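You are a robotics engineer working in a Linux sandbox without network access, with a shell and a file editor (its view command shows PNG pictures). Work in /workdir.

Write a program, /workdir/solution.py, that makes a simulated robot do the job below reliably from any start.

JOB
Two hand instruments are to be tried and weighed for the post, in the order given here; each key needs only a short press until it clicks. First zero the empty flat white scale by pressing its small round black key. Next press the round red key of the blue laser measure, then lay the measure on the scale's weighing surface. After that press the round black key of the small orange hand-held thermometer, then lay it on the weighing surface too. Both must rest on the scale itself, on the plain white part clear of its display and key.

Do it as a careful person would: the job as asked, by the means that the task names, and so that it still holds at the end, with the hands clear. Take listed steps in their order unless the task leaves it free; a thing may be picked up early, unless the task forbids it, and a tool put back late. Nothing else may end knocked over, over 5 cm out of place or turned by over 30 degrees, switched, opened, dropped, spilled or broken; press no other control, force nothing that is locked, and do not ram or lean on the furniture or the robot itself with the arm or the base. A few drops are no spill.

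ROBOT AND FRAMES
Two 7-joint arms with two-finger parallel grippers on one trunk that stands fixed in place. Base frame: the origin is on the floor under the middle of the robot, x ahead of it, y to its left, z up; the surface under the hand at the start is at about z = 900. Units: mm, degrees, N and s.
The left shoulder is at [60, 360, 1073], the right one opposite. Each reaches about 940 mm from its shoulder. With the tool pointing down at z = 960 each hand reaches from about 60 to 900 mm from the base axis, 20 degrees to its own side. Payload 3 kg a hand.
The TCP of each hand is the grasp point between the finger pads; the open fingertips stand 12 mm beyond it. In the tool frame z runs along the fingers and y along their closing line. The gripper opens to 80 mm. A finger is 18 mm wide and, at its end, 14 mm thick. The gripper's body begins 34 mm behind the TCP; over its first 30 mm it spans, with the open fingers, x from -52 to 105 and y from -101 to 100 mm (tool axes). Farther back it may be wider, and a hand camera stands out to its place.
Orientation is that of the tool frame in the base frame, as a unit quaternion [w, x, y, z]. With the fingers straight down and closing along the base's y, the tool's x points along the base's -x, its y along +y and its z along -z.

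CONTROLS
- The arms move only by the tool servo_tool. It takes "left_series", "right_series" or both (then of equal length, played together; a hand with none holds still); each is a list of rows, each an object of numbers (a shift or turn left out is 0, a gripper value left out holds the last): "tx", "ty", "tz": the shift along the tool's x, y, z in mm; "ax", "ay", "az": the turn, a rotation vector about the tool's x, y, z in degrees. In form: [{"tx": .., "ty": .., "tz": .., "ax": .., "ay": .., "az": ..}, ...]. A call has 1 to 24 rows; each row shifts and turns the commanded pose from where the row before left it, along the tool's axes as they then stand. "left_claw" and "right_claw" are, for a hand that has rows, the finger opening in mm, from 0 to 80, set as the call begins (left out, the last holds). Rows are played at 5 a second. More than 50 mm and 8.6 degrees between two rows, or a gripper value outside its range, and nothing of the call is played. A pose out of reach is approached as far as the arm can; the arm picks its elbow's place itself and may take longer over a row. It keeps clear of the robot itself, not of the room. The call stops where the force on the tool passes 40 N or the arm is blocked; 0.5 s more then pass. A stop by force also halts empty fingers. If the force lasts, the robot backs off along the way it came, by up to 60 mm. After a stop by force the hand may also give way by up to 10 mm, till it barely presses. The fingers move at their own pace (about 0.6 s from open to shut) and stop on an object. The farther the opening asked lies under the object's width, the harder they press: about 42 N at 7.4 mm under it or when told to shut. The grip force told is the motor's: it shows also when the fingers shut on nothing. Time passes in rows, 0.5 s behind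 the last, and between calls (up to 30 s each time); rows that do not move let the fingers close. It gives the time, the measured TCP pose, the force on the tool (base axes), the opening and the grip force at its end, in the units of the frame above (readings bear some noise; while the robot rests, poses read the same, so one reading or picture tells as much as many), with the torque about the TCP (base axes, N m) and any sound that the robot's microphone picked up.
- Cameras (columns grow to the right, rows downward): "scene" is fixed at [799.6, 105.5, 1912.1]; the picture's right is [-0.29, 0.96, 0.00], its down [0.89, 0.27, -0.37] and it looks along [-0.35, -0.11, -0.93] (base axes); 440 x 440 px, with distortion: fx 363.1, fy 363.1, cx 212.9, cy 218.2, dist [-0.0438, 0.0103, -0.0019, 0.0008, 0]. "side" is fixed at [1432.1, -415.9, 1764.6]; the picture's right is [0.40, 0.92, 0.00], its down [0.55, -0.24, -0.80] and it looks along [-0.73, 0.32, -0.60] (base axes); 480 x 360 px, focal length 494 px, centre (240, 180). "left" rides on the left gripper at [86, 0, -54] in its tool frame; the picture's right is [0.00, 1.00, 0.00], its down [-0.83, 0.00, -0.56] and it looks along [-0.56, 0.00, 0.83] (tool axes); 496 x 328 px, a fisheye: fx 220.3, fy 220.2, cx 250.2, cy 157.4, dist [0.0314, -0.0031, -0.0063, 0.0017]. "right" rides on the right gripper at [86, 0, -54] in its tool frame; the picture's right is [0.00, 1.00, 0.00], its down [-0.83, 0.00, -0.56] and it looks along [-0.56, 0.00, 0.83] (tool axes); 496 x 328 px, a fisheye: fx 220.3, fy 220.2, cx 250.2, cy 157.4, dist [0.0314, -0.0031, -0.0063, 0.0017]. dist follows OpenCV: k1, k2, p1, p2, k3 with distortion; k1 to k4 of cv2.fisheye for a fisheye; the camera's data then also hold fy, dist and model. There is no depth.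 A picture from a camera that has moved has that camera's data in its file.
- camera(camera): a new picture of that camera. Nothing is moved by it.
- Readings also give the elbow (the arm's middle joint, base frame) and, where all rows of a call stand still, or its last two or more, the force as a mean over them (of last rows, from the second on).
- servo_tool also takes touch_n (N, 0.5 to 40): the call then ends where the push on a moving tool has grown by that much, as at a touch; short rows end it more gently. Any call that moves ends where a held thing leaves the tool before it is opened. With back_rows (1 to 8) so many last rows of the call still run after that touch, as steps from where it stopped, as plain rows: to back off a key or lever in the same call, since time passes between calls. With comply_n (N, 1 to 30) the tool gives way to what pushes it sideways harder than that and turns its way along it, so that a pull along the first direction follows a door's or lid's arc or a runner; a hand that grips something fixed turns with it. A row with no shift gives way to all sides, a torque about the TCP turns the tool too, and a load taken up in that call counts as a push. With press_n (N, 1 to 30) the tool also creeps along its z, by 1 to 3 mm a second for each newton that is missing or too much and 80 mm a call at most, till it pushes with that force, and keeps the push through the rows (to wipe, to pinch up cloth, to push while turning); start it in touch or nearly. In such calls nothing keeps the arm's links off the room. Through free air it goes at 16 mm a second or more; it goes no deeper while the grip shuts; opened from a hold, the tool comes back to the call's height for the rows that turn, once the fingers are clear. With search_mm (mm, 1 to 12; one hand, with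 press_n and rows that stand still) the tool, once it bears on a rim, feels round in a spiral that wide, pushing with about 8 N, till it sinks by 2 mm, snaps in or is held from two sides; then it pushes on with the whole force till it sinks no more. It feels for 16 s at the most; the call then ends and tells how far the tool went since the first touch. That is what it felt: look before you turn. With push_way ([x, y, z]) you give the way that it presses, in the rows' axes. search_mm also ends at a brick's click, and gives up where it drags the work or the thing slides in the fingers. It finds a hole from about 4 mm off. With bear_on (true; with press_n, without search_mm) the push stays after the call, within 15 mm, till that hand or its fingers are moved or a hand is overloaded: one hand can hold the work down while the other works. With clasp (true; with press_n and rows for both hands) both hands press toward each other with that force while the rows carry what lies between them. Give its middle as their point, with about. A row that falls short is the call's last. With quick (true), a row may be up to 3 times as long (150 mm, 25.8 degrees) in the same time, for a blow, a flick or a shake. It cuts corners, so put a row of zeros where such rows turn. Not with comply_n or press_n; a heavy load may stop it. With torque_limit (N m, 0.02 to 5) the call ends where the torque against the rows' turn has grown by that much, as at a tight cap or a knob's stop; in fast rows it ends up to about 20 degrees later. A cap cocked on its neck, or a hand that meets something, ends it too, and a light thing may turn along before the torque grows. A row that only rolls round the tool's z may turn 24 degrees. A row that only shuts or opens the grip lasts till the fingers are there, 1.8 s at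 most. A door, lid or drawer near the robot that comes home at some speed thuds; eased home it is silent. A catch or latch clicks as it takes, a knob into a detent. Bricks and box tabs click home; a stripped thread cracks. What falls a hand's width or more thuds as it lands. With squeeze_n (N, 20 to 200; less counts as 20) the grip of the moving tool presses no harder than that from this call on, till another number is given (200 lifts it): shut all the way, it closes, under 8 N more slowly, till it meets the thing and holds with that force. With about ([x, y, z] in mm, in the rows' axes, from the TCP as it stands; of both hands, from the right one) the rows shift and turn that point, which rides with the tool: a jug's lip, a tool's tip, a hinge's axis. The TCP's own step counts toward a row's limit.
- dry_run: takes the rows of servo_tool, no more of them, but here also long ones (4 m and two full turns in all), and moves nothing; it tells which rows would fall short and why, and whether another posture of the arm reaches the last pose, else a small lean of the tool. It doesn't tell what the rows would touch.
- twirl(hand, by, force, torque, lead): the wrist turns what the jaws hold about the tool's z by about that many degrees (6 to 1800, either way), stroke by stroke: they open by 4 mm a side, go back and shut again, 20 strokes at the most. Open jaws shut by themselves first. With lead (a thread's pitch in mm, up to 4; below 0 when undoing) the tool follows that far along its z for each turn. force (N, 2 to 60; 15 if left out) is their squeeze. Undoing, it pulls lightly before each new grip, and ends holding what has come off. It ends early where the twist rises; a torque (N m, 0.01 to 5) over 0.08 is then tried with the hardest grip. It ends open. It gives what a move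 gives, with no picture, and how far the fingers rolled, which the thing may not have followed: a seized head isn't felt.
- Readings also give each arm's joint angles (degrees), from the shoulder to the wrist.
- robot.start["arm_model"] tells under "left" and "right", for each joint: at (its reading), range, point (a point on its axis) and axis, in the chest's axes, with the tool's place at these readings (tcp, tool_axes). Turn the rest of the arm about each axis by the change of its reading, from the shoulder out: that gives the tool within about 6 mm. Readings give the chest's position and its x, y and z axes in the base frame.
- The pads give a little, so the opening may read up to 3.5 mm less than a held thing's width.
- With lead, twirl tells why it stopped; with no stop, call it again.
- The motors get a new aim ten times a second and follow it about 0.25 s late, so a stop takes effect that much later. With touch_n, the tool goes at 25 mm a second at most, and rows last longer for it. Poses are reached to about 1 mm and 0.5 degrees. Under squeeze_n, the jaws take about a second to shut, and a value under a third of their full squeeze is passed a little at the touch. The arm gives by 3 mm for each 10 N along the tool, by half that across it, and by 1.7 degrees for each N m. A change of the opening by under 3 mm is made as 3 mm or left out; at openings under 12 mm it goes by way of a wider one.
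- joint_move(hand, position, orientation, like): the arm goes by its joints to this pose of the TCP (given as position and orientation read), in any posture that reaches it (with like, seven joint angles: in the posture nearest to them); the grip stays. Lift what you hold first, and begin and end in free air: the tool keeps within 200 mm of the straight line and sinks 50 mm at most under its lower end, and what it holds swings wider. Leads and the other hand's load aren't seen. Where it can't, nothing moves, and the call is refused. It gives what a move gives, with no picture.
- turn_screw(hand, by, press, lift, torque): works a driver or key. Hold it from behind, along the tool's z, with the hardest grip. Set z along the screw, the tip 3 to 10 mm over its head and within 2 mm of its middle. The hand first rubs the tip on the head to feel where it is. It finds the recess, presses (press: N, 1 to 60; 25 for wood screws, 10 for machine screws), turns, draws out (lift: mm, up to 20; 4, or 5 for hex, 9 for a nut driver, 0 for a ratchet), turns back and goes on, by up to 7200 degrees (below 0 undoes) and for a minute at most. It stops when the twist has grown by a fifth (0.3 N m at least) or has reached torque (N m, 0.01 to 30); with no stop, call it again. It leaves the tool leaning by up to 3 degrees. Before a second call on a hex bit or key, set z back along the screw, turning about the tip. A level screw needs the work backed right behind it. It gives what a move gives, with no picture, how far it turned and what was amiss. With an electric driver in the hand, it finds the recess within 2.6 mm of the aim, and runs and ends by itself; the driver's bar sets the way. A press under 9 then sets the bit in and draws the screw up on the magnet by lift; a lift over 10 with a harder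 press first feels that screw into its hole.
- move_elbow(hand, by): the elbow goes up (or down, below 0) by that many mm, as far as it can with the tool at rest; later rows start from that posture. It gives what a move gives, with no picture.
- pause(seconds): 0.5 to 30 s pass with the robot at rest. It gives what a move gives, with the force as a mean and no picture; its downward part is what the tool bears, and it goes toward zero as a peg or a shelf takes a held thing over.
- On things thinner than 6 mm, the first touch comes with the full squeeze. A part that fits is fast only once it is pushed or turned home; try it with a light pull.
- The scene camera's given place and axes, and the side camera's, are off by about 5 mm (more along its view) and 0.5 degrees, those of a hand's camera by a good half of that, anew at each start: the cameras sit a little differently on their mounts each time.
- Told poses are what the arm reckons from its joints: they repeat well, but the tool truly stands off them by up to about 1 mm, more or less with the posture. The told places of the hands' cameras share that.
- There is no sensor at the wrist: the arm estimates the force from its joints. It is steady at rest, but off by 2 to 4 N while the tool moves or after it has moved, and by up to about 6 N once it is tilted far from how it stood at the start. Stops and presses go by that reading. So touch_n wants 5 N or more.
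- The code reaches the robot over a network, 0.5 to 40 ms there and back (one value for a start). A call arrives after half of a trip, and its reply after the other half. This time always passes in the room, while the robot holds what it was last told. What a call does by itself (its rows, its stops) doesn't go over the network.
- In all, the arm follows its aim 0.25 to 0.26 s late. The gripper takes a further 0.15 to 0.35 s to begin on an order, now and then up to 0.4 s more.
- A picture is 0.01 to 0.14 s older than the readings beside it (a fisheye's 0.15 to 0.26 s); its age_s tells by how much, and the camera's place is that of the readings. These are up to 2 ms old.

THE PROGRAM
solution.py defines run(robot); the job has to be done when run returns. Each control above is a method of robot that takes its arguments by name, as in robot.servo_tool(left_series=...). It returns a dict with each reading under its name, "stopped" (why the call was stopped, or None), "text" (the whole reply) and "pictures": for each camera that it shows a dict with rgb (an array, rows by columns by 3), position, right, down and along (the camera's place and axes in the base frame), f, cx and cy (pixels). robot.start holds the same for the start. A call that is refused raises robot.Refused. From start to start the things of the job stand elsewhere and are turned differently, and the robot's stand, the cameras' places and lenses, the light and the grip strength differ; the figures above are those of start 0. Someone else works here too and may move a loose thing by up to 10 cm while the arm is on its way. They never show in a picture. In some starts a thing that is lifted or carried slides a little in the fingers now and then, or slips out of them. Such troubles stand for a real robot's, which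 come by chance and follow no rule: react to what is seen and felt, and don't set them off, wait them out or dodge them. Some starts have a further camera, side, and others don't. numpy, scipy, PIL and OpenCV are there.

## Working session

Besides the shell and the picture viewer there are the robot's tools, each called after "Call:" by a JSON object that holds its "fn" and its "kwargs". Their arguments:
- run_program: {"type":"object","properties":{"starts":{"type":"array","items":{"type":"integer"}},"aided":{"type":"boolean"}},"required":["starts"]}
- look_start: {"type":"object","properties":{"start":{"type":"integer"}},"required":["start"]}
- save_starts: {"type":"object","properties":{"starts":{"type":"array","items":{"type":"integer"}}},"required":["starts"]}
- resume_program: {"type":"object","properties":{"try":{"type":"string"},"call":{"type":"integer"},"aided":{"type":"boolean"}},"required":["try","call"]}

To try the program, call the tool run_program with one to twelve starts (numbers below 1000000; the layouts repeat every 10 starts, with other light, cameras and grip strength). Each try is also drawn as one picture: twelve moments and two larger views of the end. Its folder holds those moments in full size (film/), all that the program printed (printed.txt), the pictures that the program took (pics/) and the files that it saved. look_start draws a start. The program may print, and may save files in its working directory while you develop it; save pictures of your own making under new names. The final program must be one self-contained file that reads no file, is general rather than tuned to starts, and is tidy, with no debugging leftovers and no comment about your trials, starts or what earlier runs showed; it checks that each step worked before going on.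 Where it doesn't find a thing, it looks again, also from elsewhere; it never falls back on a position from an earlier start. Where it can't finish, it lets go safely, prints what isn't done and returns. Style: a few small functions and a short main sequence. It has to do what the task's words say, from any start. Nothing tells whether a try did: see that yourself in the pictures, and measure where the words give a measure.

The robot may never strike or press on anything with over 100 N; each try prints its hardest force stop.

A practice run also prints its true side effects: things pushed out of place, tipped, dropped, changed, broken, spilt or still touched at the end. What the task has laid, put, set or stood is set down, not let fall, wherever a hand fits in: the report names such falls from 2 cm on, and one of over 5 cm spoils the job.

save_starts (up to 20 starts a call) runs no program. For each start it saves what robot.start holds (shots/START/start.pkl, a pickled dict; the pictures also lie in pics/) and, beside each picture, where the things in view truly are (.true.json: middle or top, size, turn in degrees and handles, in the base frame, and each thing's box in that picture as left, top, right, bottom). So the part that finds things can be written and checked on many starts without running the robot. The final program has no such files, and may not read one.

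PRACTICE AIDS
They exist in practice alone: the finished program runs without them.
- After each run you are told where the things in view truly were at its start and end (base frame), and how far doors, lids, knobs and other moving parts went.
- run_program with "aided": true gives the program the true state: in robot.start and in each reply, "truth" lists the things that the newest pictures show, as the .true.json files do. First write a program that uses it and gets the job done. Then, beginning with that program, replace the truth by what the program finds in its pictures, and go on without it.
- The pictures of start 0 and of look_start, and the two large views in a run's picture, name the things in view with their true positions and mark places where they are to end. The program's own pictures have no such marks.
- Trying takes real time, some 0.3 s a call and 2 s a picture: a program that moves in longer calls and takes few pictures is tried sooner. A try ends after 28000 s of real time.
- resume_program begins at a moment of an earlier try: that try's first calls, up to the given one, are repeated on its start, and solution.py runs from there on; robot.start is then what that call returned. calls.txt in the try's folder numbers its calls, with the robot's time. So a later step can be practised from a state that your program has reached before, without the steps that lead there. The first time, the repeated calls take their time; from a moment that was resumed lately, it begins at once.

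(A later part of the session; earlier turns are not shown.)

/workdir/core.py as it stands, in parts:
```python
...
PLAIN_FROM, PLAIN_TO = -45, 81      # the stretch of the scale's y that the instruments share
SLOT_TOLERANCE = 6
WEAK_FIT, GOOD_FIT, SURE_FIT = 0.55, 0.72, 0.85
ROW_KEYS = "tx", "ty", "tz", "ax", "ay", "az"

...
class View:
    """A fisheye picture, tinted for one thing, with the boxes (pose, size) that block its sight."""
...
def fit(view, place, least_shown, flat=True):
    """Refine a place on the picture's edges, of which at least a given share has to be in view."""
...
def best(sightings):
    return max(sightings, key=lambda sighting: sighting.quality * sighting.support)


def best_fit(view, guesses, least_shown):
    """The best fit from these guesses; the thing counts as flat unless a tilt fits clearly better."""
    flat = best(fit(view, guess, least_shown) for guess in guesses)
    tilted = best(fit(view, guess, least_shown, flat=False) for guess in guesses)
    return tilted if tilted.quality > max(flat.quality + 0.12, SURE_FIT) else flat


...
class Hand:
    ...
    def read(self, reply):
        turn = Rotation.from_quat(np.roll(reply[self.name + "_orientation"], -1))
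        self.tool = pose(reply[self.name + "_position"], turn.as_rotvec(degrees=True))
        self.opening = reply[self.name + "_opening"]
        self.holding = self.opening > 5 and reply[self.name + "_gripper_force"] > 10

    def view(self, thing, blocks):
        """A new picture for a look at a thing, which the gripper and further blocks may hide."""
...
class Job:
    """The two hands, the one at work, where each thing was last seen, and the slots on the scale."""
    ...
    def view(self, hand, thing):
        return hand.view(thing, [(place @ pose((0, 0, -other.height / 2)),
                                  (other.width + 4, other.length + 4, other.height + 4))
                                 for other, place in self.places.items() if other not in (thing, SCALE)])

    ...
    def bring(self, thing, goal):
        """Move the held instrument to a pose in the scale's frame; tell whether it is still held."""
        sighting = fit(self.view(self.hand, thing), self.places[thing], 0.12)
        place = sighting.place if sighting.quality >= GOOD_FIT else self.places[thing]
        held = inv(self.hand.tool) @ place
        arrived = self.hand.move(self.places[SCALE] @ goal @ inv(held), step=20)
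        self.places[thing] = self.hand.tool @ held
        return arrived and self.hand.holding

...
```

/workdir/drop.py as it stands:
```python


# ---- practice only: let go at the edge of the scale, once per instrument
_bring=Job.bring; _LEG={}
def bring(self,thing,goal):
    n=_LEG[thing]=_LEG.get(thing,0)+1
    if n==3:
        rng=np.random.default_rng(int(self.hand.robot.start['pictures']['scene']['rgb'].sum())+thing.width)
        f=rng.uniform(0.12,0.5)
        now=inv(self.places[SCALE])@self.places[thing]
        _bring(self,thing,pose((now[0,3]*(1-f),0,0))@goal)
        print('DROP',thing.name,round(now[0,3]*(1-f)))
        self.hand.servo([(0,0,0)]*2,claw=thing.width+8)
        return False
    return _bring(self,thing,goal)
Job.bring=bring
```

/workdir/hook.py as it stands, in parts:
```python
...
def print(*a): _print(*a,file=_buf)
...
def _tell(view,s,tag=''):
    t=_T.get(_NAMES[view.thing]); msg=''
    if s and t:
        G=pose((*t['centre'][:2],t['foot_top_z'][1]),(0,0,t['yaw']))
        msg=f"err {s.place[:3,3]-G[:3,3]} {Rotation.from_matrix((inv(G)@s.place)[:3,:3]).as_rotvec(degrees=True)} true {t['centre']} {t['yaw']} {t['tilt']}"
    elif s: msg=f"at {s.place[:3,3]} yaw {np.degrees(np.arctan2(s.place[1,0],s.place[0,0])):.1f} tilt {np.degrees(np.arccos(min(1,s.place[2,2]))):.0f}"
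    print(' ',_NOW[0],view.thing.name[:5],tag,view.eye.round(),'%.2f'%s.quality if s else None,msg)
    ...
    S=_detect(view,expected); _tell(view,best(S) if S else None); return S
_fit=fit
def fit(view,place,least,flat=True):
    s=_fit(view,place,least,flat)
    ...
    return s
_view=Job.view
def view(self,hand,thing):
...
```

Call:
{"fn": "run_program", "kwargs": {"starts": [110,112,113,114,117], "aided": true}}

```text
start 110: the program ran to its end; ended at 154 s after 123 calls; force stops 0; side effects: none; picture: runs/009_start110/film.png
truly, at the start (base frame, mm): grout scale tare button middle [524.0, -105.0, 919.0], slid to -0.0 (shut 0.0, open 2.0); laser measure key middle [556.0, -342.0, 932.0], slid to -0.0 (shut 0.0, open 3.0); laser measure middle [567.0, -336.0, 914.0], turned -61.0 degrees; grout scale pan top [628.0, -50.0, 918.0], turned -90.0 degrees; thermometer key middle [587.0, 372.0, 936.0], slid to -0.0 (shut 0.0, open 3.0); infrared thermometer middle [573.0, 358.0, 916.0], turned 137.0 degrees; second batten screw middle [785.0, 180.0, 956.0], slid to 0.0 (shut 0.0, open 29.0); grout scale middle [610.0, -50.0, 909.0], turned -90.0 degrees; fixing batten middle [785.0, 180.0, 920.0], turned -90.0 degrees; old cabinet rail middle [900.0, 180.0, 919.0], turned -90.0 degrees; marked side panel middle [835.0, -115.0, 909.0], turned -90.0 degrees; moisture meter switch middle [792.0, -397.0, 932.0], slid to 0.0 (shut 0.0, open 12.0)
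truly, at the end (base frame, mm): grout scale tare button middle [524.0, -105.0, 919.0], slid to -0.0 (shut 0.0, open 2.0); laser measure key middle [664.0, -63.0, 950.0], slid to -0.0 (shut 0.0, open 3.0); laser measure middle [664.0, -51.0, 932.0], turned 0.0 degrees; grout scale pan top [628.0, -50.0, 918.0], turned -90.0 degrees; thermometer key middle [589.0, -32.0, 954.0], slid to -0.0 (shut 0.0, open 3.0); infrared thermometer middle [589.0, -52.0, 934.0], turned -180.0 degrees; first batten screw middle [785.0, 260.0, 956.0], slid to 0.0 (shut 0.0, open 29.0); second batten screw middle [785.0, 180.0, 956.0], slid to 0.0 (shut 0.0, open 29.0); moisture meter switch middle [792.0, -397.0, 932.0], slid to 0.0 (shut 0.0, open 12.0); fixing batten middle [785.0, 180.0, 920.0], turned -90.0 degrees; grout scale middle [610.0, -50.0, 909.0], turned -90.0 degrees; third batten screw middle [785.0, 100.0, 956.0], slid to 0.0 (shut 0.0, open 29.0); pipe detector switch middle [785.0, -488.0, 938.0], slid to 0.0 (shut 0.0, open 12.0); moisture meter middle [827.0, -401.0, 913.0], turned -96.0 degrees; pinned back panel middle [815.0, 470.0, 916.0], turned -90.0 degrees; pipe detector middle [830.0, -485.0, 916.0], turned -87.0 degrees
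truly, parts that move: grout scale tare button slides from 0 (shut) to 2 (open) mm: -0 at the start, -0 to -0 on the way, -0 at the end; laser measure key slides from 0 (shut) to 3 (open) mm: -0 at the start, -0 to -0 on the way, -0 at the end; thermometer key slides from 0 (shut) to 3 (open) mm: -0 at the start, -0 to -0 on the way, -0 at the end; second batten screw slides from 0 (shut) to 29 (open) mm: 0 at the start, 0 to 0 on the way, 0 at the end; moisture meter switch slides from 0 (shut) to 12 (open) mm: 0 at the start, 0 to 0 on the way, 0 at the end; pipe detector switch slides from 0 (shut) to 12 (open) mm: 0 at the start, 0 to 0 on the way, 0 at the end; first batten screw slides from 0 (shut) to 29 (open) mm: 0 at the start, 0 to 0 on the way, 0 at the end; third panel pin slides from 0 (shut) to 16 (open) mm: 0 at the start, 0 to 0 on the way, 0 at the end
picks 4 Done: the scale is zeroed, and both instruments are tried and rest on it.

start 112: the program ran to its end; ended at 148 s after 120 calls; force stops 0; side effects: none; picture: runs/009_start112/film.png
truly, at the start (base frame, mm): grout scale tare button middle [624.0, -55.0, 919.0], slid to -0.0 (shut 0.0, open 2.0); laser measure key middle [679.0, -144.0, 932.0], slid to -0.0 (shut 0.0, open 3.0); laser measure middle [668.0, -140.0, 914.0], turned 73.0 degrees; grout scale pan top [728.0, 0.0, 918.0], turned -90.0 degrees; thermometer key middle [645.0, 221.0, 936.0], slid to -0.0 (shut 0.0, open 3.0); infrared thermometer middle [660.0, 208.0, 916.0], turned -131.0 degrees; grout scale middle [710.0, 0.0, 909.0], turned -90.0 degrees; moisture meter switch middle [892.0, -347.0, 932.0], slid to 0.0 (shut 0.0, open 12.0); second batten screw middle [885.0, 230.0, 956.0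], slid to 0.0 (shut 0.0, open 29.0); first batten screw middle [885.0, 310.0, 956.0], slid to 0.0 (shut 0.0, open 29.0); third batten screw middle [885.0, 150.0, 956.0], slid to 0.0 (shut 0.0, open 29.0); fixing batten middle [885.0, 230.0, 920.0], turned -90.0 degrees; moisture meter middle [927.0, -351.0, 913.0], turned -96.0 degrees; pipe detector switch middle [885.0, -438.0, 938.0], slid to 0.0 (shut 0.0, open 12.0); marked side panel middle [935.0, -65.0, 909.0], turned -90.0 degrees
truly, at the end (base frame, mm): grout scale tare button middle [624.0, -55.0, 919.0], slid to -0.0 (shut 0.0, open 2.0); laser measure key middle [765.0, 13.0, 950.0], slid to -0.0 (shut 0.0, open 3.0); laser measure middle [766.0, 1.0, 932.0], turned -180.0 degrees; grout scale pan top [728.0, 0.0, 918.0], turned -90.0 degrees; thermometer key middle [687.0, 16.0, 954.0], slid to -0.0 (shut 0.0, open 3.0); infrared thermometer middle [687.0, -4.0, 934.0], turned -180.0 degrees; first batten screw middle [885.0, 310.0, 956.0], slid to 0.0 (shut 0.0, open 29.0); second batten screw middle [885.0, 230.0, 956.0], slid to 0.0 (shut 0.0, open 29.0); moisture meter switch middle [892.0, -347.0, 932.0], slid to 0.0 (shut 0.0, open 12.0); third batten screw middle [885.0, 150.0, 956.0], slid to 0.0 (shut 0.0, open 29.0); fixing batten middle [885.0, 230.0, 920.0], turned -90.0 degrees
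truly, parts that move: grout scale tare button slides from 0 (shut) to 2 (open) mm: -0 at the start, -0 to -0 on the way, -0 at the end; laser measure key slides from 0 (shut) to 3 (open) mm: -0 at the start, -0 to -0 on the way, -0 at the end; thermometer key slides from 0 (shut) to 3 (open) mm: -0 at the start, -0 to -0 on the way, -0 at the end; moisture meter switch slides from 0 (shut) to 12 (open) mm: 0 at the start, 0 to 0 on the way, 0 at the end; second batten screw slides from 0 (shut) to 29 (open) mm: 0 at the start, 0 to 0 on the way, 0 at the end; first batten screw slides from 0 (shut) to 29 (open) mm: 0 at the start, 0 to 0 on the way, 0 at the end; third batten screw slides from 0 (shut) to 29 (open) mm: 0 at the start, 0 to 0 on the way, 0 at the end; pipe detector switch slides from 0 (shut) to 12 (open) mm: 0 at the start, 0 to 0 on the way, 0 at the end
picks 4 Done: the scale is zeroed, and both instruments are tried and rest on it.

start 113: the program ran to its end; ended at 164 s after 135 calls; force stops 0; side effects: none; picture: runs/009_start113/film.png
truly, at the start (base frame, mm): grout scale tare button middle [524.0, -55.0, 919.0], slid to -0.0 (shut 0.0, open 2.0); laser measure key middle [572.0, -142.0, 932.0], slid to -0.0 (shut 0.0, open 3.0); laser measure middle [584.0, -145.0, 914.0], turned -105.0 degrees; grout scale pan top [628.0, 0.0, 918.0], turned -90.0 degrees; thermometer key middle [564.0, 235.0, 936.0], slid to -0.0 (shut 0.0, open 3.0); infrared thermometer middle [574.0, 218.0, 916.0], turned -150.0 degrees; moisture meter switch middle [792.0, -347.0, 932.0], slid to 0.0 (shut 0.0, open 12.0); pipe detector switch middle [785.0, -437.0, 938.0], slid to 0.0 (shut 0.0, open 12.0); moisture meter middle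 [827.0, -351.0, 913.0], turned -96.0 degrees; second batten screw middle [785.0, 230.0, 956.0], slid to 0.0 (shut 0.0, open 29.0); third batten screw middle [785.0, 150.0, 956.0], slid to 0.0 (shut 0.0, open 29.0); grout scale middle [610.0, 0.0, 909.0], turned -90.0 degrees; first batten screw middle [785.0, 310.0, 956.0], slid to 0.0 (shut 0.0, open 29.0); pipe detector middle [830.0, -435.0, 916.0], turned -87.0 degrees; fixing batten middle [785.0, 230.0, 920.0], turned -90.0 degrees; marked side panel middle [835.0, -65.0, 909.0], turned -90.0 degrees
truly, at the end (base frame, mm): grout scale tare button middle [524.0, -55.0, 919.0], slid to -0.0 (shut 0.0, open 2.0); laser measure key middle [668.0, -13.0, 950.0], slid to -0.0 (shut 0.0, open 3.0); laser measure middle [668.0, -1.0, 932.0], turned -1.0 degrees; grout scale pan top [628.0, 0.0, 918.0], turned -90.0 degrees; thermometer key middle [586.0, 23.0, 954.0], slid to -0.0 (shut 0.0, open 3.0); infrared thermometer middle [586.0, 3.0, 934.0], turned 180.0 degrees; first batten screw middle [785.0, 310.0, 956.0], slid to 0.0 (shut 0.0, open 29.0); second batten screw middle [785.0, 230.0, 956.0], slid to 0.0 (shut 0.0, open 29.0); moisture meter switch middle [792.0, -347.0, 932.0], slid to 0.0 (shut 0.0, open 12.0); third batten screw middle [785.0, 150.0, 956.0], slid to 0.0 (shut 0.0, open 29.0); fixing batten middle [785.0, 230.0, 920.0], turned -90.0 degrees; moisture meter middle [827.0, -351.0, 913.0], turned -96.0 degrees; pipe detector middle [830.0, -435.0, 916.0], turned -87.0 degrees; grout scale middle [610.0, 0.0, 909.0], turned -90.0 degrees
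truly, parts that move: grout scale tare button slides from 0 (shut) to 2 (open) mm: -0 at the start, -0 to -0 on the way, -0 at the end; laser measure key slides from 0 (shut) to 3 (open) mm: -0 at the start, -0 to -0 on the way, -0 at the end; thermometer key slides from 0 (shut) to 3 (open) mm: -0 at the start, -0 to -0 on the way, -0 at the end; moisture meter switch slides from 0 (shut) to 12 (open) mm: 0 at the start, 0 to 0 on the way, 0 at the end; pipe detector switch slides from 0 (shut) to 12 (open) mm: 0 at the start, 0 to 0 on the way, 0 at the end; second batten screw slides from 0 (shut) to 29 (open) mm: 0 at the start, 0 to 0 on the way, 0 at the end; third batten screw slides from 0 (shut) to 29 (open) mm: 0 at the start, 0 to 0 on the way, 0 at the end; first batten screw slides from 0 (shut) to 29 (open) mm: 0 at the start, 0 to 0 on the way, 0 at the end
picks 5 Done: the scale is zeroed, and both instruments are tried and rest on it.

start 114: the program ran to its end; ended at 154 s after 133 calls; force stops 0; side effects: none; picture: runs/009_start114/film.png
truly, at the start (base frame, mm): grout scale tare button middle [624.0, -55.0, 919.0], slid to -0.0 (shut 0.0, open 2.0); laser measure key middle [787.0, -231.0, 932.0], slid to -0.0 (shut 0.0, open 3.0); laser measure middle [788.0, -219.0, 914.0], turned -7.0 degrees; grout scale pan top [728.0, 0.0, 918.0], turned -90.0 degrees; thermometer key middle [670.0, 421.0, 936.0], slid to -0.0 (shut 0.0, open 3.0); infrared thermometer middle [666.0, 402.0, 916.0], turned 168.0 degrees; grout scale middle [710.0, 0.0, 909.0], turned -90.0 degrees; moisture meter switch middle [892.0, -347.0, 932.0], slid to 0.0 (shut 0.0, open 12.0); marked side panel middle [935.0, -65.0, 909.0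], turned -90.0 degrees; second batten screw middle [885.0, 230.0, 956.0], slid to 0.0 (shut 0.0, open 29.0); first batten screw middle [885.0, 310.0, 956.0], slid to 0.0 (shut 0.0, open 29.0); third batten screw middle [885.0, 150.0, 956.0], slid to 0.0 (shut 0.0, open 29.0)
truly, at the end (base frame, mm): grout scale tare button middle [624.0, -55.0, 919.0], slid to -0.0 (shut 0.0, open 2.0); laser measure key middle [766.0, -10.0, 950.0], slid to -0.0 (shut 0.0, open 3.0); laser measure middle [766.0, 2.0, 932.0], turned -1.0 degrees; grout scale pan top [728.0, 0.0, 918.0], turned -90.0 degrees; thermometer key middle [686.0, 127.0, 945.0], slid to -0.0 (shut 0.0, open 3.0); infrared thermometer middle [686.0, 103.0, 931.0], turned 180.0 degrees; first batten screw middle [885.0, 310.0, 956.0], slid to 0.0 (shut 0.0, open 29.0); second batten screw middle [885.0, 230.0, 956.0], slid to 0.0 (shut 0.0, open 29.0); moisture meter switch middle [892.0, -347.0, 932.0], slid to 0.0 (shut 0.0, open 12.0); third batten screw middle [885.0, 150.0, 956.0], slid to 0.0 (shut 0.0, open 29.0); fixing batten middle [885.0, 230.0, 920.0], turned -90.0 degrees
truly, parts that move: grout scale tare button slides from 0 (shut) to 2 (open) mm: -0 at the start, -0 to -0 on the way, -0 at the end; laser measure key slides from 0 (shut) to 3 (open) mm: -0 at the start, -0 to -0 on the way, -0 at the end; thermometer key slides from 0 (shut) to 3 (open) mm: -0 at the start, -0 to -0 on the way, -0 at the end; moisture meter switch slides from 0 (shut) to 12 (open) mm: 0 at the start, 0 to 0 on the way, 0 at the end; second batten screw slides from 0 (shut) to 29 (open) mm: 0 at the start, 0 to 0 on the way, 0 at the end; first batten screw slides from 0 (shut) to 29 (open) mm: 0 at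 the start, 0 to 0 on the way, 0 at the end; third batten screw slides from 0 (shut) to 29 (open) mm: 0 at the start, 0 to 0 on the way, 0 at the end; fitting bench right drawer slides from 0 (shut) to 310 (open) mm: 0 at the start, 0 to 0 on the way, 0 at the end
picks 4 Stopped, since the left hand cannot get over the thermometer. Not done: lay (thermometer), confirm (laser measure), confirm (thermometer).

start 117: the program ran to its end; ended at 145 s after 126 calls; force stops 0; side effects: none; picture: runs/009_start117/film.png
truly, at the start (base frame, mm): grout scale tare button middle [624.0, -5.0, 919.0], slid to -0.0 (shut 0.0, open 2.0); laser measure key middle [656.0, -140.0, 932.0], slid to -0.0 (shut 0.0, open 3.0); laser measure middle [645.0, -143.0, 914.0], turned 106.0 degrees; grout scale pan top [728.0, 50.0, 918.0], turned -90.0 degrees; thermometer key middle [786.0, 318.0, 936.0], slid to -0.0 (shut 0.0, open 3.0); infrared thermometer middle [775.0, 302.0, 916.0], turned 146.0 degrees; moisture meter switch middle [892.0, -297.0, 932.0], slid to 0.0 (shut 0.0, open 12.0); pipe detector switch middle [885.0, -388.0, 938.0], slid to 0.0 (shut 0.0, open 12.0); grout scale middle [710.0, 50.0, 909.0], turned -90.0 degrees; moisture meter middle [927.0, -301.0, 913.0], turned -96.0 degrees; second batten screw middle [885.0, 280.0, 956.0], slid to 0.0 (shut 0.0, open 29.0); first batten screw middle [885.0, 360.0, 956.0], slid to 0.0 (shut 0.0, open 29.0); third batten screw middle [885.0, 200.0, 956.0], slid to 0.0 (shut 0.0, open 29.0); fixing batten middle [885.0, 280.0, 920.0], turned -90.0 degrees; pipe detector middle [930.0, -385.0, 916.0], turned -87.0 degrees
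truly, at the end (base frame, mm): grout scale tare button middle [624.0, -5.0, 919.0], slid to -0.0 (shut 0.0, open 2.0); laser measure key middle [688.0, 63.0, 950.0], slid to -0.0 (shut 0.0, open 3.0); laser measure middle [688.0, 51.0, 932.0], turned 180.0 degrees; grout scale pan top [728.0, 50.0, 918.0], turned -90.0 degrees; thermometer key middle [766.0, 66.0, 954.0], slid to -0.0 (shut 0.0, open 3.0); infrared thermometer middle [766.0, 46.0, 934.0], turned 179.0 degrees; second batten screw middle [885.0, 280.0, 956.0], slid to 0.0 (shut 0.0, open 29.0); first batten screw middle [885.0, 360.0, 956.0], slid to 0.0 (shut 0.0, open 29.0); grout scale middle [710.0, 50.0, 909.0], turned -90.0 degrees; third batten screw middle [885.0, 200.0, 956.0], slid to 0.0 (shut 0.0, open 29.0); pipe detector switch middle [885.0, -388.0, 938.0], slid to 0.0 (shut 0.0, open 12.0); moisture meter switch middle [892.0, -297.0, 932.0], slid to 0.0 (shut 0.0, open 12.0); fixing batten middle [885.0, 280.0, 920.0], turned -90.0 degrees
truly, parts that move: grout scale tare button slides from 0 (shut) to 2 (open) mm: -0 at the start, -0 to -0 on the way, -0 at the end; laser measure key slides from 0 (shut) to 3 (open) mm: -0 at the start, -0 to -0 on the way, -0 at the end; thermometer key slides from 0 (shut) to 3 (open) mm: -0 at the start, -0 to -0 on the way, -0 at the end; moisture meter switch slides from 0 (shut) to 12 (open) mm: 0 at the start, 0 to 0 on the way, 0 at the end; pipe detector switch slides from 0 (shut) to 12 (open) mm: 0 at the start, 0 to 0 on the way, 0 at the end; second batten screw slides from 0 (shut) to 29 (open) mm: 0 at the start, 0 to 0 on the way, 0 at the end; first batten screw slides from 0 (shut) to 29 (open) mm: 0 at the start, 0 to 0 on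 the way, 0 at the end; third batten screw slides from 0 (shut) to 29 (open) mm: 0 at the start, 0 to 0 on the way, 0 at the end
picks 4 Done: the scale is zeroed, and both instruments are tried and rest on it.
```

```bash
cd /workdir && for s in 110 112 113 114 117; do echo == $s; awk '/DROP/{p=1} p{print} /held/{if(p&&++n>1){p=0;n=0}}' runs/009_start$s/out.txt | grep -v ' scale  \[' | cut -c1-150; done
```

```text
== 110
DROP laser measure 86
The laser measure has slipped from the fingers.
  51.5 laser  [ 610. -137. 1142.] None 
The laser measure is not in its slot yet.
pick laser measure
  56.1 laser  [ 665. -224. 1047.] 1.00 err [ 0.2 -5.7 -9.2] [11.1 -0.2  0. ] true [673.0, -171.0, 926.0] 0.0 11
  61.9 laser  [ 673. -268. 1010.] 1.00 err [  0.8  -5.  -10.6] [10.8 -0.4 -0.2] true [663.0, -174.0, 925.0] 0.0 11
  62.7 laser  [ 663. -270. 1007.] 1.00 err [ 0.2 -6.1 -9.7] [11.2 -0.3 -0.1] true [662.0, -174.0, 925.0] 0.0 11
  67.8 laser held [ 660. -270.  964.] 0.00 err [ 1.2 -4.1 -9.7] [0.  0.  0.9] true [661.0, -176.0, 925.0] -1.0 11
  68.8 laser held [ 661. -265. 1003.] 1.00 err [-0.3 -1.8  0.4] [ 0.   0.  -0.2] true [662.0, -180.0, 945.0] -1.0 1
DROP thermometer -104
The thermometer has slipped from the fingers.
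  121.6 therm  [ 608.   41. 1144.] None 
The thermometer is not in its slot yet.
pick thermometer
  126.0 therm  [ 585.  144. 1054.] 0.88 err [ -0.4   7.2 -11.6] [11.2  0.6  0.4] true [586.0, 62.0, 929.0] 179.0 12
  131.8 therm  [ 586.  164. 1015.] 1.00 err [  0.1   8.1 -13.2] [11.2  0.3  0.4] true [586.0, 62.0, 929.0] 179.0 12
  137.2 therm held [586. 165. 972.] 0.00 err [ -0.9   8.1 -13.2] [0.  0.  0.4] true [587.0, 62.0, 929.0] 179.0 12
  138.1 therm held [ 586.  157. 1012.] 0.89 err [0.7 5.3 2.2] [0.  0.  0.8] true [587.0, 65.0, 949.0] 179.0 0
== 112
DROP laser measure 106
The laser measure has slipped from the fingers.
  56.9 laser  [ 710.  -87. 1141.] 1.00 err [-0.5 -3.6 -6.1] [ 0.   0.  -2.9] true [774.0, -119.0, 926.0] 178.0 11
The laser measure is not in its slot yet.
pick laser measure
  59.2 laser  [ 766. -209. 1031.] 1.00 err [  1.9  -5.7 -10.7] [-11.6  -0.6  -0.5] true [774.0, -119.0, 926.0] 178.0 11
  62.7 laser  [ 771. -217. 1008.] 1.00 err [  1.8  -4.9 -12.9] [-12.   -0.1  -0.5] true [774.0, -119.0, 926.0] 178.0 11
  68.1 laser held [ 773. -218.  963.] 0.00 err [ -1.2  -3.9 -12.9] [ 0.   0.  -0.5] true [777.0, -120.0, 926.0] 178.0 12
  69.0 laser held [ 773. -211. 1005.] 1.00 err [ 2.  -1.3  0.5] [ 0.   0.  -0.5] true [777.0, -123.0, 948.0] 178.0 1
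DROP thermometer -86
The thermometer has slipped from the fingers.
  115.3 therm  [ 710.   82. 1145.] None 
The thermometer is not in its slot yet.
pick thermometer
  119.7 therm  [ 689.  170. 1053.] 1.00 err [ -0.5  -0.7 -17.2] [12.8 -0.2  0.3] true [687.0, 101.0, 931.0] 180.0 13
  125.2 therm  [ 685.  196. 1011.] 1.00 err [  0.5   0.8 -16.4] [12.4  0.3  0.2] true [687.0, 101.0, 931.0] 180.0 13
  131.0 therm held [685. 197. 971.] 0.00 err [  1.5   0.8 -16.4] [0.  0.  0.2] true [686.0, 101.0, 931.0] -180.0 13
  131.9 therm held [ 686.  189. 1015.] 0.92 err [ 0.  -2.1 -1.5] [0.  0.  0.7] true [687.0, 104.0, 955.0] -180.0 1
== 113
DROP laser measure 117
The laser measure has slipped from the fingers.
  50.9 laser  [ 613.  -90. 1149.] 0.90 err [  9.1  -3.4 -13.4] [ 7.5  3.5 -0.7] true [660.0, -122.0, 925.0] 2.0 11
The laser measure is not in its slot yet.
pick laser measure
  53.5 laser  [ 674. -222. 1018.] 1.00 err [ 0.9 -3.  -9.9] [10.8 -1.3 -0.2] true [652.0, -125.0, 925.0] 2.0 11
  59.1 laser  [ 655. -227. 1016.] 1.00 err [  0.5  -3.5 -10.2] [10.5 -1.3 -0.3] true [639.0, -127.0, 925.0] 2.0 11
  59.9 laser  [ 641. -229. 1015.] 1.00 err [  0.7  -3.2 -10.9] [10.4 -0.2 -0.4] true [638.0, -128.0, 925.0] 2.0 10
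  65.1 laser held [ 640. -229.  974.] 0.00 err [  2.1  -0.9 -10.1] [0.  0.  0.2] true [638.0, -130.0, 925.0] 0.0 10
  66.0 laser held [ 640. -223. 1012.] 1.00 err [-0.6 -0.6 -0.4] [0.  0.  0.4] true [638.0, -133.0, 945.0] 0.0 1
DROP thermometer -99
The thermometer has slipped from the fingers.
  132.3 therm  [ 615.   93. 1143.] None 
The thermometer is not in its slot yet.
pick thermometer
  137.3 therm  [ 576.  368. 1052.] 0.88 err [ 3.9  2.6 -1.1] [0.  0.  0.7] true [584.0, 276.0, 916.0] -173.0 0
  142.1 therm  [ 577.  367. 1021.] 0.99 err [ 4.8  2.5 -0.4] [0.  0.  0.7] true [584.0, 276.0, 916.0] -173.0 0
  147.2 therm held [577. 368. 981.] 0.92 err [3.6 2.5 0. ] [ 0.   0.  -0.2] true [589.0, 277.0, 917.0] -172.0 0
  148.2 therm held [ 573.  367. 1010.] 0.90 err [4.2 2.5 0.3] [ 0.   0.  -0.4] true [584.0, 276.0, 946.0] -172.0 0
== 114
DROP laser measure 115
The laser measure has slipped from the fingers.
  51.1 laser  [ 715.  -94. 1144.] 1.00 err [ 2.7 -5.8 -4.2] [ 0.   0.  -0.2] true [759.0, -125.0, 925.0] 2.0 11
The laser measure is not in its slot yet.
pick laser measure
  53.5 laser  [ 766. -221. 1037.] 0.92 err [  4.9  -5.  -11.3] [ 9.6  0.1 -0.5] true [753.0, -126.0, 925.0] 2.0 11
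  57.0 laser  [ 761. -226. 1014.] 1.00 err [  3.9  -4.7 -11.1] [ 9.3 -1.1 -0.8] true [746.0, -128.0, 925.0] 2.0 10
  57.8 laser  [ 752. -229. 1013.] 1.00 err [  5.6  -5.8 -13.1] [ 9.2 -0.2 -0.6] true [744.0, -128.0, 925.0] 2.0 10
60.5 right [ 750.1 -132.7  949.8] 66.1 ['stopped in row 10 (right hand): the force on the tool changed by as much as was asked; the']
  63.4 laser  [ 752. -204. 1017.] 1.00 err [  4.7  -4.3 -10.6] [ 9.9 -0.3 -0. ] true [737.0, -130.0, 925.0] 1.0 10
  64.2 laser  [ 743. -206. 1017.] 1.00 err [  3.3  -4.9 -12.4] [9.8 0.3 0.1] true [736.0, -130.0, 925.0] 1.0 10
  70.0 laser held [ 741. -206.  974.] 0.82 err [  4.4  -6.2 -13.7] [ 0.   0.  -0.4] true [738.0, -132.0, 924.0] -2.0 10
  71.0 laser held [ 742. -203.  997.] 0.79 err [  3.7  -5.9 -14. ] [ 0.  0. -0.] true [735.0, -129.0, 947.0] 1.0 10
DROP thermometer -85
The thermometer has slipped from the fingers.
  123.1 therm  [ 709.   82. 1143.] None 
The thermometer is not in its slot yet.
pick thermometer
  127.9 therm  [ 686.  169. 1053.] 1.00 err [ -1.4  -1.1 -16.7] [12.5 -0.6 -0.1] true [686.0, 103.0, 931.0] 180.0 13
  133.6 therm  [ 686.  196. 1010.] 0.91 err [ -0.    3.5 -15.7] [0. 0. 0.] true [686.0, 103.0, 931.0] 180.0 13
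  136.6 therm  [ 687.  193. 1031.] 1.00 err [ -0.5  -0.5 -16. ] [13.1  0.3  0.1] true [686.0, 103.0, 931.0] 180.0 13
  139.4 therm  [ 687.  197. 1010.] 0.91 err [ -0.6   4.  -17.2] [ 0.   0.  -0.2] true [686.0, 103.0, 931.0] 180.0 13
  140.5 therm  [ 687.  194. 1030.] 1.00 err [ -0.9  -0.3 -15. ] [12.7 -0.6 -0.2] true [686.0, 103.0, 931.0] 180.0 13
  143.4 therm  [ 688.  197. 1011.] 0.89 err [ -0.5   4.  -16.6] [ 0.   0.  -0.5] true [686.0, 103.0, 931.0] 180.0 13
  146.3 therm  [ 687.  193. 1030.] 1.00 err [  0.1  -0.7 -15.8] [13.1 -0.4 -0. ] true [686.0, 103.0, 931.0] 180.0 13
  149.2 therm  [ 687.  197. 1011.] 0.89 err [ -1.1   3.4 -16.2] [ 0.   0.  -0.3] true [686.0, 103.0, 931.0] 180.0 13
Stopped, since the left hand cannot get over the thermometer. Not done: lay (thermometer), confirm (laser measure), confirm (thermometer).
== 117
DROP laser measure 81
The laser measure has slipped from the fingers.
  53.1 laser  [ 710.  -32. 1141.] 1.00 err [-0.2  3.4  0.7] [ 0.   0.  -0.3] true [689.0, -30.0, 932.0] -179.0 0
The laser measure is not in its slot yet.
pick laser measure
  55.6 laser  [ 690. -113. 1032.] 1.00 err [ 0.3  3.2 -0.4] [ 0.   0.  -0.4] true [689.0, -30.0, 932.0] -179.0 0
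  60.9 laser held [ 689. -113.  991.] 1.00 err [0.4 3.  0.3] [ 0.   0.  -0.4] true [689.0, -30.0, 933.0] -179.0 0
  61.6 laser held [ 689. -113. 1004.] 1.00 err [-0.2  3.4  0.7] [ 0.   0.  -0.5] true [689.0, -30.0, 946.0] -179.0 0
DROP thermometer -113
The thermometer has slipped from the fingers.
  116.6 therm  [ 710.  134. 1135.] 0.97 err [  3.7   4.8 -14.4] [ 0.   0.  -0.6] true [769.0, 168.0, 928.0] -180.0 11
The thermometer is not in its slot yet.
pick thermometer
  119.0 therm  [ 773.  256. 1024.] 1.00 err [  0.1   3.1 -16.6] [11.1 -0.1 -0.4] true [769.0, 168.0, 928.0] -180.0 11
  120.0 therm  [ 768.  260. 1006.] 0.89 err [ -0.2   6.2 -15.3] [ 0.   0.  -0.4] true [769.0, 168.0, 928.0] -180.0 11
  121.0 therm  [ 769.  258. 1023.] 1.00 err [  0.4   4.8 -14.6] [10.3  0.2 -0.5] true [769.0, 168.0, 928.0] -180.0 11
  122.1 therm  [ 769.  261. 1009.] 1.00 err [ -0.2   2.  -15.2] [11.   0.5 -0.2] true [769.0, 168.0, 928.0] -180.0 11
  127.4 therm held [767. 260. 965.] 0.00 err [  0.8   2.  -15.2] [ 0.   0.  -0.2] true [768.0, 168.0, 928.0] 180.0 11
  128.3 therm held [ 767.  253. 1004.] 0.92 err [ 1.2  0.4 -2.9] [0.  0.  0.5] true [768.0, 171.0, 950.0] -180.0 1
```

```bash
cd /workdir && cat > ev2.py <<'E'
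import pickle,glob,sys,numpy as np
from multiprocessing import Pool
import core as c
NM={'scale':'grout scale','laser measure':'laser measure','thermometer':'infrared thermometer'}
TH={t.name:t for t in (c.SCALE,c.LASER,c.THERMOMETER)}
def tilt(p): return np.degrees(np.arccos(min(1,p[2,2])))
def one(f):
    out=[]
    for name,hand,pic,de,blocks,exp,T,tool,op,now in pickle.load(open(f,'rb')):
        if exp is None or NM[name] not in T: continue
        th=TH[name]; v=c.View(th,pic,de,blocks)
        held = th is not c.SCALE and abs(op-th.width)<3 and np.linalg.norm(tool[:3,3]-exp[:3,3])<35
        least=.12 if held else .25
        a=c.fit(v,exp,least); b=c.fit(v,exp,least,flat=False)
        out.append((f[5:-8],now,name,held,T[NM[name]]['tilt'],tilt(exp),a.quality,b.quality,b.support,tilt(b.place)))
    return out
if __name__=='__main__':
    R=sum(Pool(4).map(one,sorted(glob.glob('runs/00[789]*/log.pkl'))),[])
    pickle.dump(R,open('ev2.pkl','wb'))
    print(len(R))
    print('truly tilted')
    for r in R:
        if r[4]>3: print(r[0],r[1],r[2][:5],'held' if r[3] else '    ','true',r[4],'guess %.0f flatq %.2f tiltq %.2f sup %.2f tilt %.1f'%r[5:])
    for held in (False,True):
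        F=[r for r in R if r[4]<=3 and r[3]==held and r[7]>=.85]
        print('flat held',held,len(F),'tilt pct',np.percentile([r[9] for r in F],[50,90,99,100]).round(1))
        for r in F:
            if r[9]>4 and r[7]>r[6]: print('  ',r[0],r[1],r[2][:5],'guess %.0f flatq %.2f tiltq %.2f sup %.2f tilt %.1f'%r[5:])
E
nproc; time python ev2.py
```

```text
2
680
truly tilted
009_start110 51.5 laser      true 12 guess 0 flatq 0.33 tiltq 0.38 sup 0.31 tilt 31.9
009_start110 56.1 laser      true 11 guess 0 flatq 0.24 tiltq 0.44 sup 0.44 tilt 30.8
009_start110 61.9 laser      true 11 guess 11 flatq 0.76 tiltq 1.00 sup 0.72 tilt 10.8
009_start110 62.7 laser      true 11 guess 11 flatq 0.73 tiltq 1.00 sup 0.63 tilt 11.2
009_start110 67.8 laser held true 11 guess 11 flatq 0.00 tiltq 1.00 sup 0.14 tilt 11.2
009_start110 121.6 therm      true 12 guess 0 flatq 0.24 tiltq 0.17 sup 0.07 tilt 11.9
009_start110 126.0 therm      true 12 guess 0 flatq 0.50 tiltq 0.33 sup 0.25 tilt 41.8
009_start110 131.8 therm      true 12 guess 11 flatq 0.76 tiltq 1.00 sup 0.63 tilt 11.3
009_start110 137.2 therm held true 12 guess 11 flatq 0.00 tiltq 1.00 sup 0.14 tilt 10.7
009_start112 56.9 laser      true 11 guess 0 flatq 1.00 tiltq 1.00 sup 0.37 tilt 10.0
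009_start112 59.2 laser      true 11 guess 0 flatq 0.70 tiltq 1.00 sup 0.88 tilt 11.6
009_start112 62.7 laser      true 11 guess 12 flatq 0.67 tiltq 1.00 sup 0.62 tilt 12.0
009_start112 68.1 laser held true 12 guess 12 flatq 0.00 tiltq 0.00 sup 0.00 tilt 12.0
009_start112 115.3 therm      true 13 guess 0 flatq 0.30 tiltq 0.16 sup 0.07 tilt 28.5
009_start112 119.7 therm      true 13 guess 0 flatq 0.41 tiltq 0.38 sup 0.33 tilt 1.7
009_start112 125.2 therm      true 13 guess 13 flatq 0.88 tiltq 1.00 sup 0.61 tilt 12.4
009_start112 131.0 therm held true 13 guess 12 flatq 0.00 tiltq 1.00 sup 0.14 tilt 11.9
009_start113 50.9 laser      true 11 guess 0 flatq 0.59 tiltq 0.90 sup 0.34 tilt 8.3
009_start113 53.5 laser      true 11 guess 8 flatq 0.75 tiltq 0.20 sup 0.15 tilt 13.0
009_start113 59.1 laser      true 11 guess 11 flatq 0.75 tiltq 1.00 sup 0.75 tilt 10.5
009_start113 59.9 laser      true 10 guess 11 flatq 0.72 tiltq 1.00 sup 0.74 tilt 10.4
009_start113 65.1 laser held true 10 guess 10 flatq 0.00 tiltq 1.00 sup 0.16 tilt 12.1
009_start114 51.1 laser      true 11 guess 0 flatq 1.00 tiltq 1.00 sup 0.33 tilt 4.3
009_start114 53.5 laser      true 11 guess 0 flatq 0.61 tiltq 0.92 sup 0.92 tilt 9.6
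009_start114 57.0 laser      true 10 guess 10 flatq 0.76 tiltq 1.00 sup 0.75 tilt 9.4
009_start114 57.8 laser      true 10 guess 9 flatq 0.75 tiltq 1.00 sup 0.75 tilt 9.2
009_start114 63.4 laser      true 10 guess 9 flatq 0.60 tiltq 1.00 sup 0.87 tilt 9.9
009_start114 64.2 laser      true 10 guess 10 flatq 0.59 tiltq 1.00 sup 0.88 tilt 9.8
009_start114 70.0 laser held true 10 guess 10 flatq 0.82 tiltq 1.00 sup 0.36 tilt 11.7
009_start114 71.0 laser held true 10 guess 0 flatq 0.79 tiltq 1.00 sup 0.37 tilt 11.9
009_start114 72.1 laser held true 10 guess 0 flatq 0.82 tiltq 1.00 sup 0.37 tilt 11.6
009_start114 74.2 laser held true 10 guess 0 flatq 0.82 tiltq 1.00 sup 0.36 tilt 12.4
009_start114 123.1 therm      true 13 guess 0 flatq 0.41 tiltq 0.35 sup 0.14 tilt 38.6
009_start114 127.9 therm      true 13 guess 0 flatq 0.38 tiltq 0.39 sup 0.34 tilt 3.1
009_start114 133.6 therm      true 13 guess 13 flatq 0.91 tiltq 1.00 sup 0.61 tilt 11.7
009_start114 136.6 therm      true 13 guess 0 flatq 0.67 tiltq 1.00 sup 0.75 tilt 13.1
009_start114 139.4 therm      true 13 guess 13 flatq 0.91 tiltq 1.00 sup 0.61 tilt 12.1
009_start114 140.5 therm      true 13 guess 0 flatq 0.69 tiltq 1.00 sup 0.75 tilt 12.7
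009_start114 143.4 therm      true 13 guess 13 flatq 0.89 tiltq 1.00 sup 0.61 tilt 13.0
009_start114 146.3 therm      true 13 guess 0 flatq 0.67 tiltq 1.00 sup 0.75 tilt 13.1
009_start114 149.2 therm      true 13 guess 13 flatq 0.89 tiltq 1.00 sup 0.61 tilt 12.8
009_start117 116.6 therm      true 11 guess 0 flatq 0.97 tiltq 1.00 sup 0.36 tilt 3.8
009_start117 119.0 therm      true 11 guess 0 flatq 0.69 tiltq 1.00 sup 0.75 tilt 11.1
009_start117 120.0 therm      true 11 guess 11 flatq 0.89 tiltq 1.00 sup 0.61 tilt 11.2
009_start117 121.0 therm      true 11 guess 0 flatq 0.69 tiltq 1.00 sup 0.75 tilt 10.3
009_start117 122.1 therm      true 11 guess 10 flatq 0.76 tiltq 1.00 sup 0.61 tilt 11.0
009_start117 127.4 therm held true 11 guess 11 flatq 0.00 tiltq 1.00 sup 0.16 tilt 9.9
flat held False 409 tilt pct [0.6 2.  5.1 6.8]
   007_start2 73.4 therm guess 0 flatq 0.89 tiltq 0.97 sup 0.58 tilt 6.8
   007_start2 74.2 therm guess 0 flatq 0.90 tiltq 0.97 sup 0.59 tilt 6.0
   007_start6 105.3 therm guess 0 flatq 0.88 tiltq 0.89 sup 0.89 tilt 5.1
   008_start108 72.0 therm guess 0 flatq 0.94 tiltq 0.98 sup 0.86 tilt 5.4
   008_start108 72.8 therm guess 0 flatq 0.91 tiltq 0.97 sup 0.83 tilt 4.3
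   009_start113 89.0 therm guess 0 flatq 0.95 tiltq 1.00 sup 0.60 tilt 5.2
flat held True 190 tilt pct [0.7 1.6 4.4 5.5]
   008_start108 89.4 therm guess 0 flatq 0.96 tiltq 1.00 sup 0.25 tilt 4.7
   008_start108 90.3 therm guess 0 flatq 0.96 tiltq 1.00 sup 0.25 tilt 5.5
   009_start113 106.8 therm guess 0 flatq 0.92 tiltq 0.95 sup 0.35 tilt 4.4
real	0m14.586s
user	0m27.856s
sys	0m0.349s
```

```bash
cd /workdir && python - <<'E'
s=open('core.py').read()
old='''    """The best fit from these guesses; the thing counts as flat unless a tilt fits clearly better."""
    flat = best(fit(view, guess, least_shown) for guess in guesses)
    tilted = best(fit(view, guess, least_shown, flat=False) for guess in guesses)
    return tilted if tilted.quality > max(flat.quality + 0.12, SURE_FIT) else flat
'''
new='''    """The best fit from these guesses; the thing counts as flat unless a marked tilt fits surely."""
    flat = best(fit(view, guess, least_shown) for guess in guesses)
    tilted = best(fit(view, guess, least_shown, flat=False) for guess in guesses)
    leans = tilted.place[2, 2] < np.cos(np.radians(LEAST_LEAN))
    return tilted if leans and tilted.quality >= max(flat.quality, SURE_FIT) else flat
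'''
assert old in s; s=s.replace(old,new)
old='''SLOT_TOLERANCE = 6
'''
new='''SLOT_TOLERANCE = 6
LEAST_LEAN = 7.5            # an instrument with one end on the scale's rim leans by more
'''
assert old in s; s=s.replace(old,new)
old='''sighting = fit(self.view(self.hand, thing), self.places[thing], 0.12)'''
new='''sighting = best_fit(self.view(self.hand, thing), [self.places[thing]], 0.12)'''
assert old in s; s=s.replace(old,new)
open('core.py','w').write(s)
h=open('hook.py').read()
old=h[h.index('_fit=fit\n'):h.index('_view=Job.view')]
new='''_best_fit=best_fit
def best_fit(view,guesses,least):
    s=_best_fit(view,guesses,least)
    if least<.2: _tell(view,s,'held')
    return s
'''
open('hook.py','w').write(h.replace(old,new))
E
cat core.py hook.py drop.py > solution.py; python -c "import solution"
```

```text
(no output)
```

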